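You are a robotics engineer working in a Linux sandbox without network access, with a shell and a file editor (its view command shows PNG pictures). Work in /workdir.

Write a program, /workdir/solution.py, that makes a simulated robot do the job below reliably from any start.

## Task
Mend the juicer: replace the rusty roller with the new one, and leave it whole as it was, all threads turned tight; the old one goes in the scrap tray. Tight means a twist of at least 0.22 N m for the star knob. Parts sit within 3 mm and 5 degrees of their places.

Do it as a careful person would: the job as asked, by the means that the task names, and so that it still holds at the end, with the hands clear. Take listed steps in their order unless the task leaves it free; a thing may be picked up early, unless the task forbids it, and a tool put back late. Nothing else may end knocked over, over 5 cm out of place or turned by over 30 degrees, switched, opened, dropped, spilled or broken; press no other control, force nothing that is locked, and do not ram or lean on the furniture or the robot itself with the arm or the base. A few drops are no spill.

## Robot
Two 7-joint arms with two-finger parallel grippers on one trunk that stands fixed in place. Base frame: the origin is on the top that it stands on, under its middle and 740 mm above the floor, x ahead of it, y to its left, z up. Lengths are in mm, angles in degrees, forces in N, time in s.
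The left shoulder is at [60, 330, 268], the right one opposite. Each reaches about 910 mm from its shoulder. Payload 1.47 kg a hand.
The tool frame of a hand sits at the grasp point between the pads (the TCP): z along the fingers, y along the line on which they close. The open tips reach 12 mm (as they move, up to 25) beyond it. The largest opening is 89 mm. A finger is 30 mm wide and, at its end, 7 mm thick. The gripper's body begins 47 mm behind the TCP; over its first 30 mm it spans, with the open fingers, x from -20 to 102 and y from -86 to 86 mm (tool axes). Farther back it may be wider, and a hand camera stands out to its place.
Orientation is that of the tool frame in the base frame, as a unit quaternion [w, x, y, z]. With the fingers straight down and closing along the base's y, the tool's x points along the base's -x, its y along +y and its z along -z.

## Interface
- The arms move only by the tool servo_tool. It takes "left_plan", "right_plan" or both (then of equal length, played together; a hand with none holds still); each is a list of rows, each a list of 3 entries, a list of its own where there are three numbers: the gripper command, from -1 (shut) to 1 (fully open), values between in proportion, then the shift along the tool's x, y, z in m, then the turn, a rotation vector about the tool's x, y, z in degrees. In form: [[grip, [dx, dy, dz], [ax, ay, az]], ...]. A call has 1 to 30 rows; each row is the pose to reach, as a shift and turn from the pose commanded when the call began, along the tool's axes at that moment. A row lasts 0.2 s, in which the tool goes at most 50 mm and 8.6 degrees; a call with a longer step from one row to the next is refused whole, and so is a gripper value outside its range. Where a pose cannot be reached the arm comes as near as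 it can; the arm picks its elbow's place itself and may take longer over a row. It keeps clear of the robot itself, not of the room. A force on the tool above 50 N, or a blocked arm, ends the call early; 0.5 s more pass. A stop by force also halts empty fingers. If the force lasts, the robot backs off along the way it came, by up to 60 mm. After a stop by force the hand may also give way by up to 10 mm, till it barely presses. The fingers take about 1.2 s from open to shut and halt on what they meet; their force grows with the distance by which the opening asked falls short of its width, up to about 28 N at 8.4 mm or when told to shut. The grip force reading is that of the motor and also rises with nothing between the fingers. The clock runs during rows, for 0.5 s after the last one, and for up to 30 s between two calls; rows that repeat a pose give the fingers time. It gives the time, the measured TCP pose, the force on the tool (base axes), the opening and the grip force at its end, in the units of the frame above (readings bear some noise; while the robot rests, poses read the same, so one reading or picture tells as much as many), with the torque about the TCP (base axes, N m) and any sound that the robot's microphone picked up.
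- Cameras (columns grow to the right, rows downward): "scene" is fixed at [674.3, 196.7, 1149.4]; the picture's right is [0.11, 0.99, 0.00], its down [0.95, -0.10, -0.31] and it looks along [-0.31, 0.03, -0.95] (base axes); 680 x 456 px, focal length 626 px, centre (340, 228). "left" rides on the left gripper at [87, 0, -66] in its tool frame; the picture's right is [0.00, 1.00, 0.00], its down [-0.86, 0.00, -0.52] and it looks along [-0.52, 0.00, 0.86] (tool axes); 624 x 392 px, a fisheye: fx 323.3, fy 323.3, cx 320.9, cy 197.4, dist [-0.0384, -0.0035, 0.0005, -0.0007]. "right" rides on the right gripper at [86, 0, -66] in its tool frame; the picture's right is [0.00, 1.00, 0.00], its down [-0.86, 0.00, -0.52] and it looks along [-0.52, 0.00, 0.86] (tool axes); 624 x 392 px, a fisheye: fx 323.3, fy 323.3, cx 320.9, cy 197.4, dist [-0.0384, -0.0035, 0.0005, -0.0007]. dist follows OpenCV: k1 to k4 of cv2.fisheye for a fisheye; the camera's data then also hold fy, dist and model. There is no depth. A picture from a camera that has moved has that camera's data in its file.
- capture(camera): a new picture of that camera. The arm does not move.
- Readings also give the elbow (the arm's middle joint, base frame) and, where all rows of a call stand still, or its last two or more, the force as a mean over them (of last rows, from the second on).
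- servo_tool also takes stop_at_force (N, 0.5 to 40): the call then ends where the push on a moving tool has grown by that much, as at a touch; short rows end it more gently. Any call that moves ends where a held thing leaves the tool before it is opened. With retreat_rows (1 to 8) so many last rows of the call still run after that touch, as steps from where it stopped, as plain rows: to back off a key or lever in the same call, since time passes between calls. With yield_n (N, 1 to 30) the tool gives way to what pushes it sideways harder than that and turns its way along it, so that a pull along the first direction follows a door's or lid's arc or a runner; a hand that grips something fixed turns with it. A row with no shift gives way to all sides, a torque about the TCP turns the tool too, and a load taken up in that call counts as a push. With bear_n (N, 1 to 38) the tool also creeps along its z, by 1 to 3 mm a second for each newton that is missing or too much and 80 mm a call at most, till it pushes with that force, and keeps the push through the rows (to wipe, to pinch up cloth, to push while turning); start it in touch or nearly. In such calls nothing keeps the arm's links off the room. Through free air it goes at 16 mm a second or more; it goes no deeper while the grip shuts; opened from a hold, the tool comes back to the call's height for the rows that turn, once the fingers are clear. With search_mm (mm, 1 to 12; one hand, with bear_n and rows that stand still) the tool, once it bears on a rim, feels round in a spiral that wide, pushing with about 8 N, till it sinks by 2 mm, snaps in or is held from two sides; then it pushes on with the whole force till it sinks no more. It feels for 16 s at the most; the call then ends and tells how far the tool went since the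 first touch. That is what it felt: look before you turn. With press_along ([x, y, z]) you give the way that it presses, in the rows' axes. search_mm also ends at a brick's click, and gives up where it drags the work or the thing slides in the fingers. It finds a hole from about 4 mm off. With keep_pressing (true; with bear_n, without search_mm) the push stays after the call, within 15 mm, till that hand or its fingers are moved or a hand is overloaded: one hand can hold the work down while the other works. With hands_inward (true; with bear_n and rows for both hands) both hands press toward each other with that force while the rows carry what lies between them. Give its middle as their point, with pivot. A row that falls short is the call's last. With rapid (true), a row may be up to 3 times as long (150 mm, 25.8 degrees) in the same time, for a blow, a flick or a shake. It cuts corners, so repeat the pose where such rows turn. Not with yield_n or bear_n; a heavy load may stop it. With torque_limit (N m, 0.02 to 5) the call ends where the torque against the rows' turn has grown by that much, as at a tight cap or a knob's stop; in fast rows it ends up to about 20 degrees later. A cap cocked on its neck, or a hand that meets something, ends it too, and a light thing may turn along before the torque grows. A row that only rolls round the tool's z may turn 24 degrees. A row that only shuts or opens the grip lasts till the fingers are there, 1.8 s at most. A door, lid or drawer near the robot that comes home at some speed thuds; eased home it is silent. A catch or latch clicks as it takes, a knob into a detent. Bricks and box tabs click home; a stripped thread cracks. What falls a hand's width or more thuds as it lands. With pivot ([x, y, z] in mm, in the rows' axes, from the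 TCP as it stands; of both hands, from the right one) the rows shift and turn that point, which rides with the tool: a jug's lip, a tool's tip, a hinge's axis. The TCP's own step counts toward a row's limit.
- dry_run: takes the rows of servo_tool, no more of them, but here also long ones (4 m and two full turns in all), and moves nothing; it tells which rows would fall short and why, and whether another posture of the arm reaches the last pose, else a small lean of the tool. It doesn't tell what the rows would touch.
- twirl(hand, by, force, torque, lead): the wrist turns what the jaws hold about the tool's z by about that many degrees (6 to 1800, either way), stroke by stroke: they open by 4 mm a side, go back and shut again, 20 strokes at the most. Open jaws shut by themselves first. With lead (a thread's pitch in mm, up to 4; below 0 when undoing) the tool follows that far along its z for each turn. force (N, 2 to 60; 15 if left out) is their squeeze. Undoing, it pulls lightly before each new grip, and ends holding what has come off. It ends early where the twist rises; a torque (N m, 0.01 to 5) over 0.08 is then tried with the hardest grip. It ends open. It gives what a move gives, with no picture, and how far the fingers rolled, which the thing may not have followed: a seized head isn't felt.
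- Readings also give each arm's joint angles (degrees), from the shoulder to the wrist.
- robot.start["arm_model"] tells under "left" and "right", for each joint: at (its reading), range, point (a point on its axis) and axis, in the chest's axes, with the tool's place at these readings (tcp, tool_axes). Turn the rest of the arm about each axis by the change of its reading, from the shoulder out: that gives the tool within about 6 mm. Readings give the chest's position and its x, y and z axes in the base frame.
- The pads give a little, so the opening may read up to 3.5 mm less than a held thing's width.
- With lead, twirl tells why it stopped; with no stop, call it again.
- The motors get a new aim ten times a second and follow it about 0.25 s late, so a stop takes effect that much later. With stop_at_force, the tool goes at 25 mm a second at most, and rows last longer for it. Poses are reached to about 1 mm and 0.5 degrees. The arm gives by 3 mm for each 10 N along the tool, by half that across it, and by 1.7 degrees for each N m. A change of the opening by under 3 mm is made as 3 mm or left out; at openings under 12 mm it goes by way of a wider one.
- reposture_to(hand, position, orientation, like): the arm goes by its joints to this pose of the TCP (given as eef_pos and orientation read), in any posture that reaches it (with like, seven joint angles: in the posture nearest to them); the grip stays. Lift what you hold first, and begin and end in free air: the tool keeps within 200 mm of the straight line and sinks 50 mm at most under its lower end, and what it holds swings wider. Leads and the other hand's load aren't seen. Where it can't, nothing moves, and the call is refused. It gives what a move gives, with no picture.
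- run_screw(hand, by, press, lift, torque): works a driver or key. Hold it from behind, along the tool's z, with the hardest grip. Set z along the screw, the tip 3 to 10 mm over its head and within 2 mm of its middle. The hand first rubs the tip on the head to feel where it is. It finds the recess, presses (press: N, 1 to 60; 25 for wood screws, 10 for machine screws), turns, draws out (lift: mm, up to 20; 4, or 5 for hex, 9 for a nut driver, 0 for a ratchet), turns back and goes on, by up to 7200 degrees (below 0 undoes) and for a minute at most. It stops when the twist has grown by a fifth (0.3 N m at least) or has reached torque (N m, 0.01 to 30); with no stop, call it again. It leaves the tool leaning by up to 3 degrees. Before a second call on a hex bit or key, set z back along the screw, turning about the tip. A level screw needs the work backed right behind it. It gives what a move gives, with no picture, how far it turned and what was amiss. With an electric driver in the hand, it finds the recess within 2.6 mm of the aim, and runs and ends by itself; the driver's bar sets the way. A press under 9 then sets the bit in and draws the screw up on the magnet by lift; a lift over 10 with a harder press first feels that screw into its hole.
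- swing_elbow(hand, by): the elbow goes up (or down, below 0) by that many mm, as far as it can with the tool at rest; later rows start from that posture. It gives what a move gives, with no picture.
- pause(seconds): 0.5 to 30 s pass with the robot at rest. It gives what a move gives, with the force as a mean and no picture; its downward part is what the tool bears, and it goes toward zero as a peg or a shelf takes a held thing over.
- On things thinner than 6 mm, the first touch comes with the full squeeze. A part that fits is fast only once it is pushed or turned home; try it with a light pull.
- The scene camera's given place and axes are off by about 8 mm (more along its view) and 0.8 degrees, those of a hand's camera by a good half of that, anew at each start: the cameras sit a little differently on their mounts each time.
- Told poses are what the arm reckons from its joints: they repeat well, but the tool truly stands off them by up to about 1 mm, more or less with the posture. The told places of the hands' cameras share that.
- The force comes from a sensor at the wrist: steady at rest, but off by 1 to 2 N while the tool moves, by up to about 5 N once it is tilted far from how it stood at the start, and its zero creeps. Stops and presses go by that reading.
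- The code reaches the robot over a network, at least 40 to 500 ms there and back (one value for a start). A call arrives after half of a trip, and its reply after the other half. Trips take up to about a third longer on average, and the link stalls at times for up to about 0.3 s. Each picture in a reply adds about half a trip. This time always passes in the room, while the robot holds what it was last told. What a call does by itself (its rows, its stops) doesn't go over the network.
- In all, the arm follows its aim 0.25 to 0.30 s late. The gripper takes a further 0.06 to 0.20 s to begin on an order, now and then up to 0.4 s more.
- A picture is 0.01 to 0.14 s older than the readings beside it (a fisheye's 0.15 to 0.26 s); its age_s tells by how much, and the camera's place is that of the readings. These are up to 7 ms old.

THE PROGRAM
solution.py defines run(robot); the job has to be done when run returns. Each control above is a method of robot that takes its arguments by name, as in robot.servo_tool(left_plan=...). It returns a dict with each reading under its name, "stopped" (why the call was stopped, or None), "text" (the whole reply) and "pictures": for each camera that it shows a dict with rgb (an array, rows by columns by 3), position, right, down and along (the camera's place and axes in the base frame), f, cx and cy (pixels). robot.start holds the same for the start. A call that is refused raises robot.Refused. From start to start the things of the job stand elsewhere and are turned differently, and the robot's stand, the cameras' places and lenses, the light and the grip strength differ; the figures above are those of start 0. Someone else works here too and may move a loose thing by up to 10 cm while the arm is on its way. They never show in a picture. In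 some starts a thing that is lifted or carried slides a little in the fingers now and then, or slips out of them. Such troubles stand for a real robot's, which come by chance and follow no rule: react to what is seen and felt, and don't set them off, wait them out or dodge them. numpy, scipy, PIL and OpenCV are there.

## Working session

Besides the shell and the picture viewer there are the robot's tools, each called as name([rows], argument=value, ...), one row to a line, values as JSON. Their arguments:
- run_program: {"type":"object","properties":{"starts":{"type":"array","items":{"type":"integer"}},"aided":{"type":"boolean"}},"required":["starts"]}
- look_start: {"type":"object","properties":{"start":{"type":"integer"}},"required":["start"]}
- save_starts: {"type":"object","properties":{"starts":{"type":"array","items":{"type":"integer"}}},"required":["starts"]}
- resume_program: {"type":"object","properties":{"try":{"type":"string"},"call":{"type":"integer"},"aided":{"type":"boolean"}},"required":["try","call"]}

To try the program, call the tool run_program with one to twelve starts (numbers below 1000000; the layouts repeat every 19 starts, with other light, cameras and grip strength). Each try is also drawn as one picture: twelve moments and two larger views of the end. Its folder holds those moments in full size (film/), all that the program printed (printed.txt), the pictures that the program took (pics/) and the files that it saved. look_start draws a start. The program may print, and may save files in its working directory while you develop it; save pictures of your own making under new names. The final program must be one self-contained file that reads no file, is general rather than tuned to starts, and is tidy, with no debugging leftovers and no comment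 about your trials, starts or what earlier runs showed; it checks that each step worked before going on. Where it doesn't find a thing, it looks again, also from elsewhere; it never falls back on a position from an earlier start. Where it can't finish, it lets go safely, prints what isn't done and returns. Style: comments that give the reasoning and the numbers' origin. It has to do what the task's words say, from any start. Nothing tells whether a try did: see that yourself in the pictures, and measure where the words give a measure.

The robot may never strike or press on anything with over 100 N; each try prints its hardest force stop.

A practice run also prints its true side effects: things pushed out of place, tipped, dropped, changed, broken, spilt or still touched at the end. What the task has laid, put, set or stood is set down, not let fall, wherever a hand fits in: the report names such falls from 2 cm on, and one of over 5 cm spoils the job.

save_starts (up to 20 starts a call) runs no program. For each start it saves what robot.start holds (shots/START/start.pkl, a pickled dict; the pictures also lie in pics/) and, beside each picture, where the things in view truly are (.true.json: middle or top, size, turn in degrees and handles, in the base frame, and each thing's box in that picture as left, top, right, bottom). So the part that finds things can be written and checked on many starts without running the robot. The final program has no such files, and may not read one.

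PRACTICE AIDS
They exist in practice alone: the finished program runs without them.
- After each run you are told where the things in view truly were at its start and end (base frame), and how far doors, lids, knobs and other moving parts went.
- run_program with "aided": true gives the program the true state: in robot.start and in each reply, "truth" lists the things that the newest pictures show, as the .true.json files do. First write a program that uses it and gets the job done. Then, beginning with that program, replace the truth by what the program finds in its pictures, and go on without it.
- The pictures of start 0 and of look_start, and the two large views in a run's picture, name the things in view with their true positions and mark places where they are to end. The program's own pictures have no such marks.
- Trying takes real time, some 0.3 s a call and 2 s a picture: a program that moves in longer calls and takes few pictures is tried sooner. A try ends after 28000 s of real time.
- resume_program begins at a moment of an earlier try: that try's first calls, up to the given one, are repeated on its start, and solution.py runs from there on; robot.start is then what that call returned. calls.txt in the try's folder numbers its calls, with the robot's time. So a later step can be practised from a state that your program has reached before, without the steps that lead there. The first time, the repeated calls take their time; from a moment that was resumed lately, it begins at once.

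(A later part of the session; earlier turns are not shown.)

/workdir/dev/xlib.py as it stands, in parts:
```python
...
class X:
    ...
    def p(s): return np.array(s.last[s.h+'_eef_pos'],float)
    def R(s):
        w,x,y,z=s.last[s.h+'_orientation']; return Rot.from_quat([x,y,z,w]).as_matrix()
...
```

View /workdir/tmp/a.png

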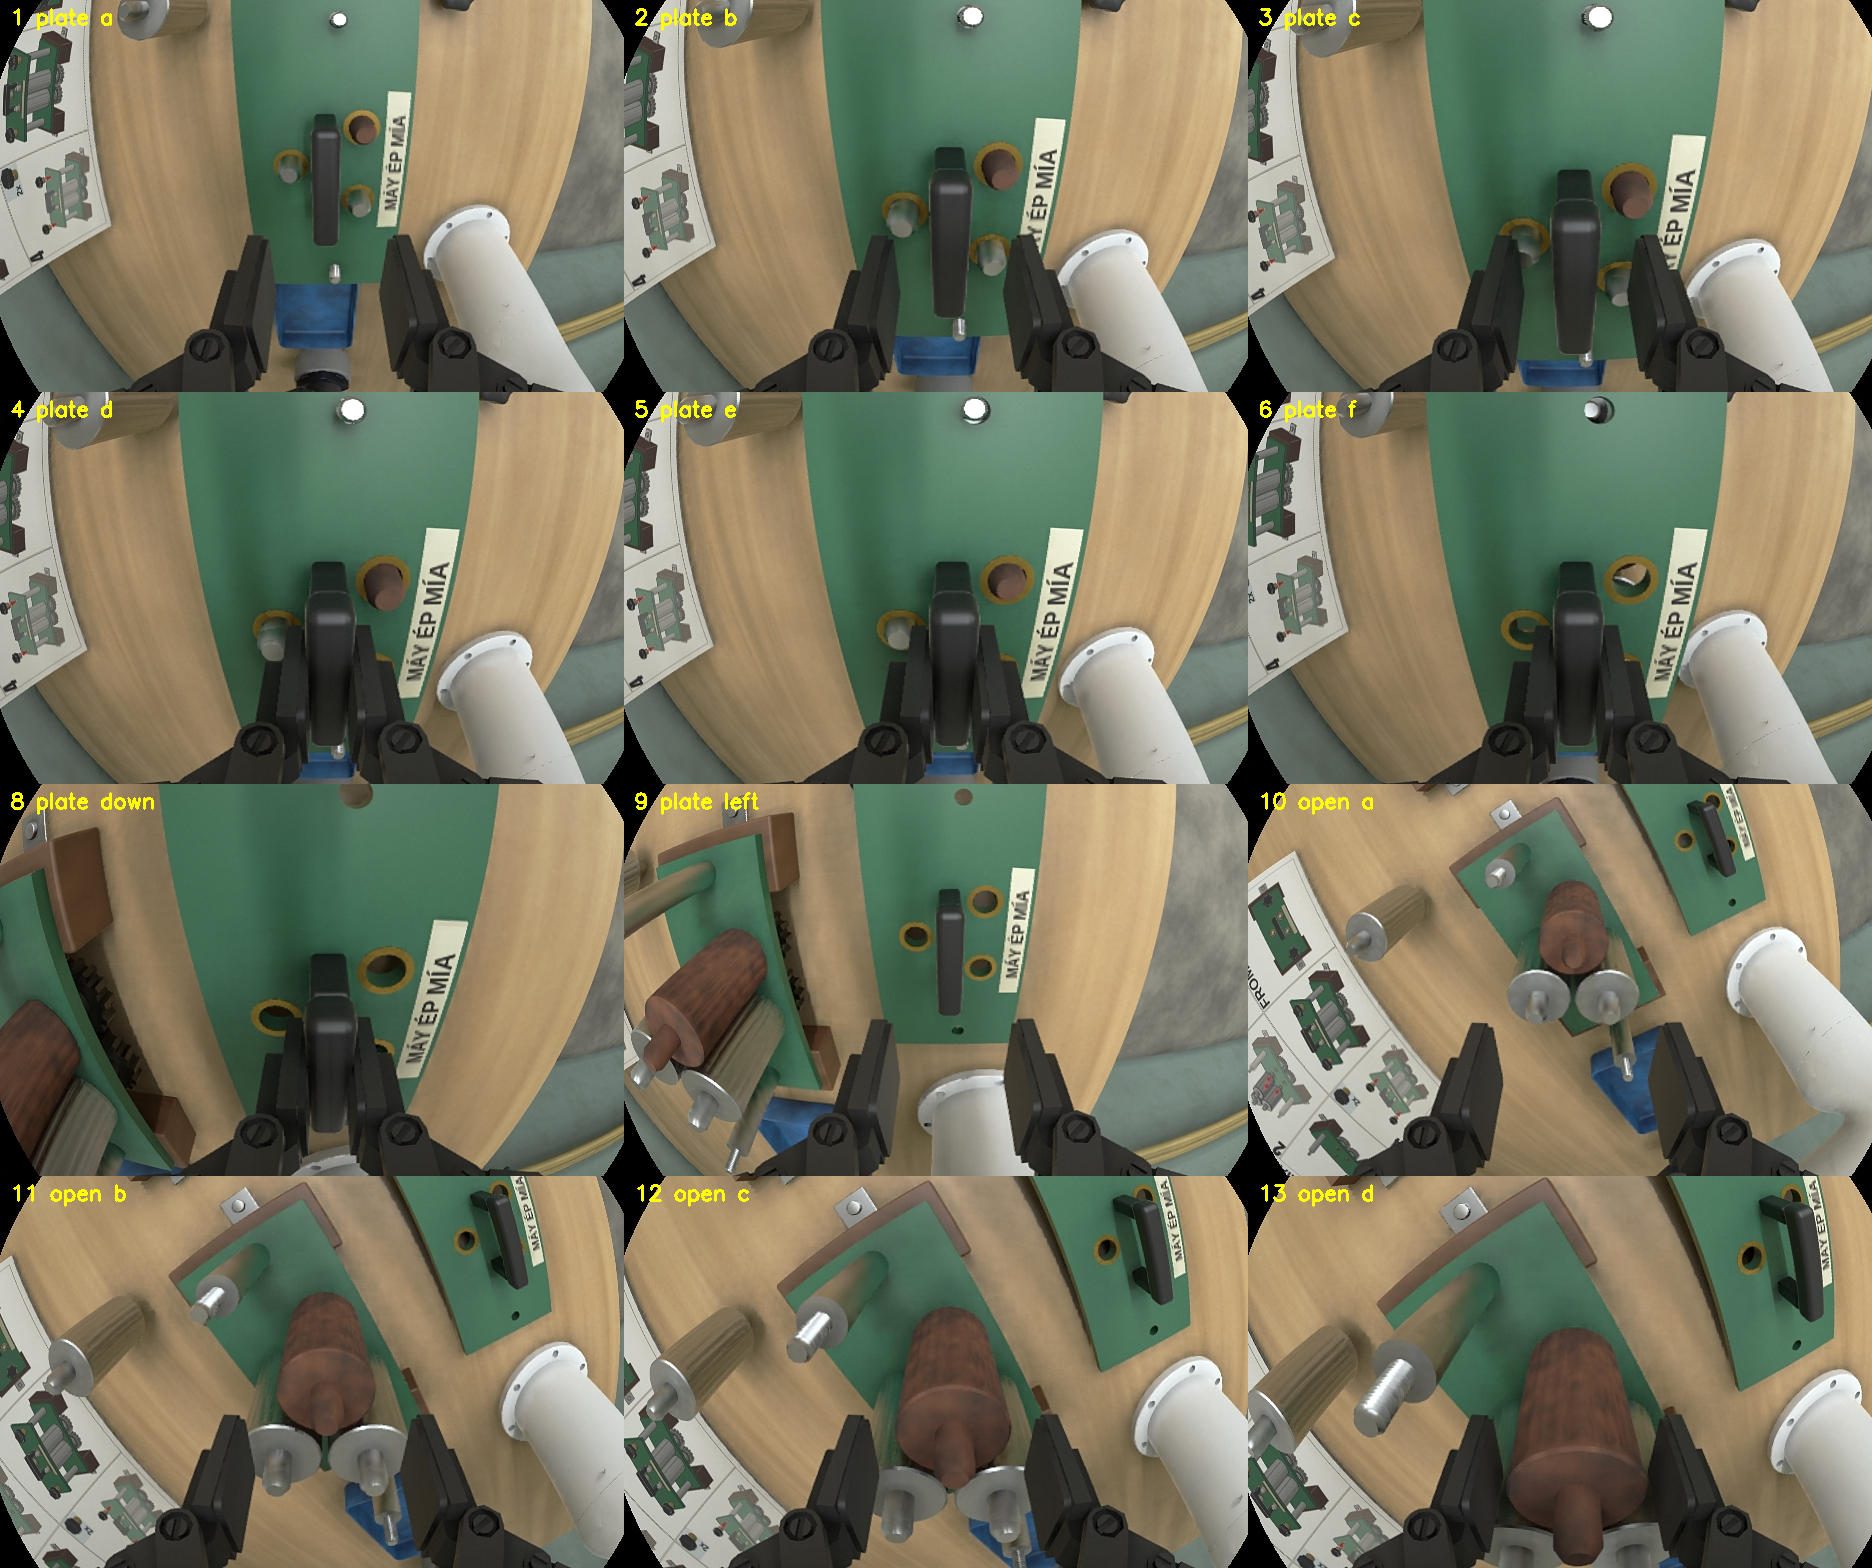

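View /workdir/tmp/b.png

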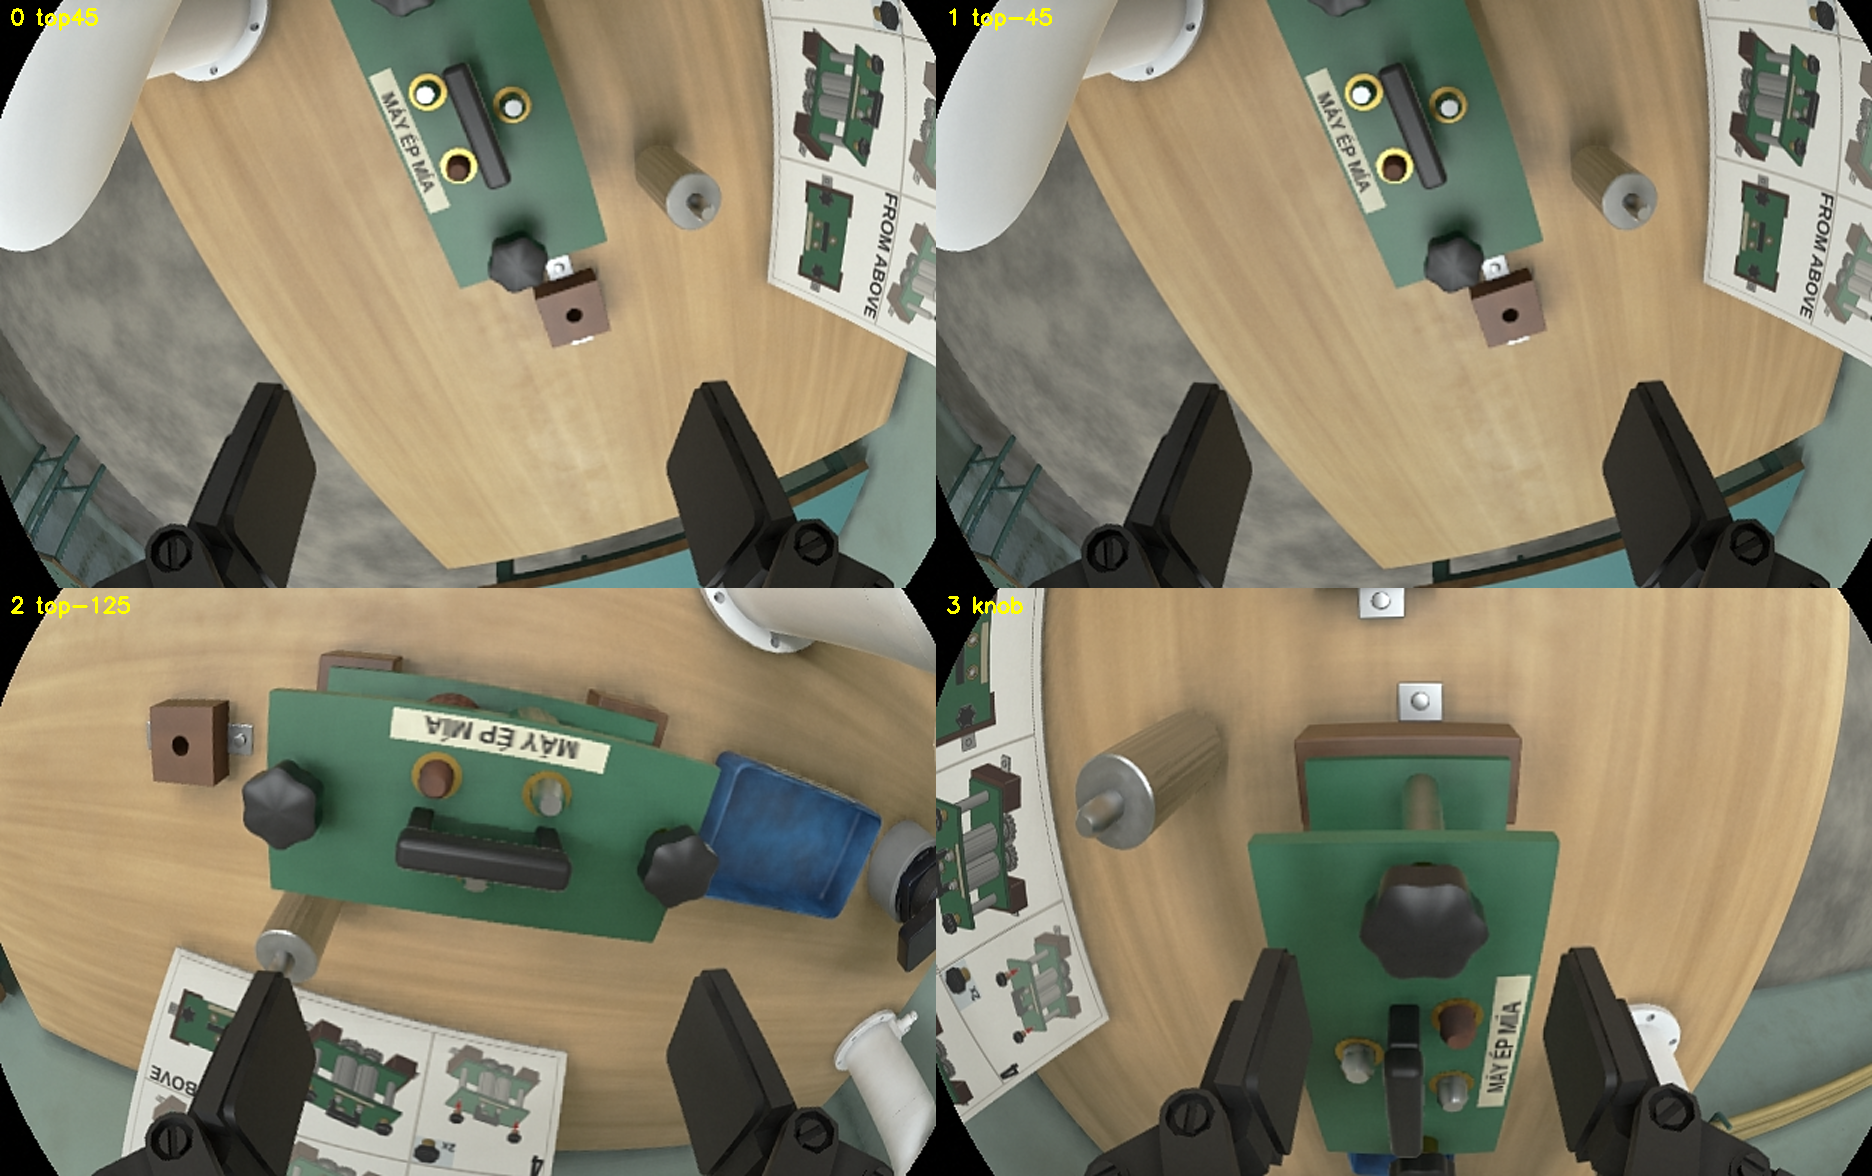

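```bash
cd /workdir && cat > tmp/lay.py <<'E'
import pickle, numpy as np, json, sys, glob
np.set_printoptions(precision=0,suppress=True,linewidth=170)
def things(i):
    out={}
    for c in ('scene','left','right'):
        for t in json.load(open(f'shots/{i}/pics/000_{c}.true.json'))['things']:
            if 'centre' in t: out[(t['name'],tuple(t['centre']))]=t
    return list(out.values())
if __name__=='__main__':
  for i in sorted(int(p.split('/')[1]) for p in glob.glob('shots/*')):
    S=pickle.load(open(f'shots/{i}/start.pkl','rb')); t=things(i)
    pl=[x for x in t if x['name']=='green cheek plate'][0]
    a=np.radians(pl['yaw']); R=np.array([[np.cos(a),-np.sin(a),0],[np.sin(a),np.cos(a),0],[0,0,1]])
    c=np.array(pl['centre'])-R@[0,6.4,145]
    L=lambda p:(np.array(p)-c)@R
    s=f"{i:2d} yaw {pl['yaw']:5.0f} sh L{L([60,330,0])[:2]} R{L([60,-330,0])[:2]} pole{L([0,0,0])[:2]}"
    for x in t:
        if x['name']=='roller' and abs(x['centre'][2]-82)>3 or x['name'] in('scrap tray','leaflet'):
            s+=f" | {x['name'][:4]} {L(x['centre'])} {(x['yaw']-pl['yaw']+180)%360-180:.0f} {x['tilt']}"
    print(s)
  S=pickle.load(open('shots/0/start.pkl','rb'))
  np.set_printoptions(precision=1)
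  for k,v in S['arm_model']['left'].items(): print(k,np.array(v))
E
python3 tmp/lay.py
```

```text
 0 yaw    45 sh L[-174.  251.] R[-641. -216.] pole[-450.   60.] | roll [293. -33.  62.] -8 0 | leaf [122. 304. 133.] -10 0
 1 yaw  -135 sh L[  74. -181.] R[541. 286.] pole[350.  10.] | roll [ 209. -155.   62.] 44 0 | leaf [-64. 292. 133.] -5 0 | scra [-260.   20.   18.] 0 0
 2 yaw  -135 sh L[ 124. -231.] R[591. 236.] pole[400. -40.] | roll [319.  27.  62.] 157 0 | leaf [-15. 308. 133.] 3 0 | scra [-260.   20.   18.] 0 0
 3 yaw    45 sh L[-175.  201.] R[-641. -266.] pole[-450.   10.] | roll [-21. 187.  62.] -139 0
 4 yaw   -45 sh L[-641.  286.] R[-175. -181.] pole[-450.   10.] | roll [107. 129.  62.] -20 0 | leaf [ 80. 363. 133.] -9 0 | scra [-261.   20.   18.] 0 0
 5 yaw   -45 sh L[-641.  286.] R[-175. -181.] pole[-450.   10.] | roll [136.  38.  41.] 18 53 | scra [-261.   20.   18.] 0 0
 6 yaw   -45 sh L[-641.  286.] R[-175. -181.] pole[-450.   10.] | roll [ 233. -113.   62.] -19 0 | leaf [ 86. 337. 133.] 17 0
 7 yaw  -135 sh L[  74. -181.] R[541. 286.] pole[350.  10.] | roll [216. 137.  22.] -4 90 | leaf [ 20. 313. 133.] -8 0 | scra [-260.   20.   18.] 0 0
 8 yaw   -45 sh L[-641.  286.] R[-175. -181.] pole[-450.   10.] | roll [223. 139.  22.] -180 90 | leaf [ 40. 272. 133.] 17 0 | scra [-261.   20.   18.] 0 0
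 9 yaw   -45 sh L[-641.  286.] R[-175. -181.] pole[-450.   10.] | roll [315. -49.  22.] -142 90 | leaf [-21. 339. 133.] 17 0 | scra [-261.   20.   18.] 0 0
10 yaw   -45 sh L[-641.  286.] R[-175. -181.] pole[-450.   10.] | roll [339. -66.  62.] -149 0 | leaf [-38. 293. 133.] 4 0 | scra [-261.   20.   18.] 0 0
11 yaw   -45 sh L[-641.  286.] R[-175. -181.] pole[-450.   10.] | roll [ 148. -152.   62.] -41 0 | leaf [-103.  262.  133.] -17 0
12 yaw  -135 sh L[ 124. -231.] R[591. 236.] pole[400. -40.] | roll [248. -98.  62.] -84 0 | leaf [-79. 329. 133.] 9 0 | scra [-260.   20.   18.] 0 0
13 yaw  -135 sh L[ 124. -231.] R[591. 236.] pole[400. -40.] | roll [161.  44.  62.] 61 0 | leaf [ 69. 285. 133.] -15 0 | scra [-260.   20.   18.] 0 0
14 yaw   -45 sh L[-641.  286.] R[-175. -181.] pole[-450.   10.] | roll [  -8. -136.   62.] -53 0 | leaf [-40. 329. 133.] 18 0
15 yaw  -135 sh L[  74. -181.] R[541. 286.] pole[350.  10.] | roll [ 45. 108.  62.] -154 0 | scra [-260.   20.   18.] 0 0 | leaf [ 29. 314. 133.] -11 0
16 yaw  -135 sh L[  74. -181.] R[541. 286.] pole[350.  10.] | roll [ 16. 102.  62.] -45 0 | leaf [-130.  330.  133.] 5 0 | scra [-260.   20.   18.] 0 0
17 yaw  -135 sh L[ 124. -231.] R[591. 236.] pole[400. -40.] | roll [165. -67.  22.] 161 90 | leaf [-129.  291.  133.] 20 0 | scra [-260.   20.   18.] 0 0
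18 yaw  -135 sh L[  74. -181.] R[541. 286.] pole[350.  10.] | roll [ -32. -122.   62.] -153 0 | leaf [-19. 297. 133.] 1 0 | scra [-260.   20.   18.] 0 0
at [-47.  -35.6  18.8 127.3  10.9  87.1 148. ]
range [[-175.  175.]
 [-116.  118.]
 [-175.  175.]
 [  -3.  181.]
 [-175.  175.]
 [ -95.  178.]
 [-175.  175.]]
point [[ 60.  330.    0. ]
 [ 60.  330.    0. ]
 [-56.4 205.3 238.2]
 [-16.5 223.3 267.2]
 [284.4 394.9 324.6]
 [284.4 394.9 324.6]
 [348.5 435.  227.4]]
axis [[ 0.   0.  -1. ]
 [-0.7  0.7  0. ]
 [ 0.4  0.4 -0.8]
 [-0.5  0.8  0.2]
 [-0.8 -0.5  0.1]
 [-0.5  0.8 -0. ]
 [ 0.   0.   1. ]]
slides [False False False False False False False]
tcp [348.1 434.5  77.6]
tool_axes [[-1. -0.  0.]
 [-0.  1. -0.]
 [-0. -0. -1.]]
```

save_starts(starts=[19,23,24,26,27,28,36,43,62])

```text
shots/19: start.pkl, pics/000_scene.true.json, pics/000_right.true.json, pics/000_left.true.json
shots/23: start.pkl, pics/000_scene.true.json, pics/000_right.true.json, pics/000_left.true.json
shots/24: start.pkl, pics/000_scene.true.json, pics/000_right.true.json, pics/000_left.true.json
shots/26: start.pkl, pics/000_scene.true.json, pics/000_right.true.json, pics/000_left.true.json
shots/27: start.pkl, pics/000_scene.true.json, pics/000_right.true.json, pics/000_left.true.json
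shots/28: start.pkl, pics/000_scene.true.json, pics/000_right.true.json, pics/000_left.true.json
shots/36: start.pkl, pics/000_scene.true.json, pics/000_right.true.json, pics/000_left.true.json
shots/43: start.pkl, pics/000_scene.true.json, pics/000_right.true.json, pics/000_left.true.json
shots/62: start.pkl, pics/000_scene.true.json, pics/000_right.true.json, pics/000_left.true.json
```

```bash
cd /workdir && python3 tmp/lay.py | sed -n 20,28p; python3 - <<'E'
import pickle,cv2,numpy as np
ims=[]
for i in (5,24,43,62,7,26,8,27,9,28,17,36):
    S=pickle.load(open(f'/workdir/shots/{i}/start.pkl','rb'))
    im=S['pictures']['scene']['rgb'][:,:,::-1].copy(); cv2.putText(im,str(i),(10,30),0,1,(0,255,255),2); ims.append(im)
cv2.imwrite('/workdir/tmp/a.png',np.vstack([np.hstack(ims[i:i+3]) for i in range(0,12,3)]))
E
```

```text
19 yaw    45 sh L[-174.  251.] R[-641. -216.] pole[-450.   60.] | roll [293. -33.  62.] -8 0 | leaf [122. 304. 133.] -10 0
23 yaw   -45 sh L[-641.  286.] R[-175. -181.] pole[-450.   10.] | roll [107. 129.  62.] -20 0 | leaf [ 80. 363. 133.] -9 0
24 yaw   -45 sh L[-641.  286.] R[-175. -181.] pole[-450.   10.] | roll [136.  38.  41.] 18 53 | leaf [110. 320. 133.] 21 0
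26 yaw  -135 sh L[  74. -181.] R[541. 286.] pole[350.  10.] | roll [216. 137.  22.] -4 90 | leaf [ 20. 313. 133.] -8 0 | scra [-260.   20.   18.] 0 0
27 yaw   -45 sh L[-641.  286.] R[-175. -181.] pole[-450.   10.] | roll [223. 139.  22.] -180 90 | leaf [ 40. 272. 133.] 17 0
28 yaw   -45 sh L[-641.  286.] R[-175. -181.] pole[-450.   10.] | roll [315. -49.  22.] -142 90 | leaf [-21. 339. 133.] 17 0
36 yaw  -135 sh L[ 124. -231.] R[591. 236.] pole[400. -40.] | roll [165. -67.  22.] 161 90 | scra [-260.   20.   18.] 0 0 | leaf [-129.  291.  133.] 20 0
43 yaw   -45 sh L[-641.  286.] R[-175. -181.] pole[-450.   10.] | roll [136.  38.  41.] 18 53 | leaf [110. 320. 133.] 21 0
62 yaw   -45 sh L[-641.  286.] R[-175. -181.] pole[-450.   10.] | roll [136.  38.  41.] 18 53 | leaf [110. 320. 133.] 21 0
```

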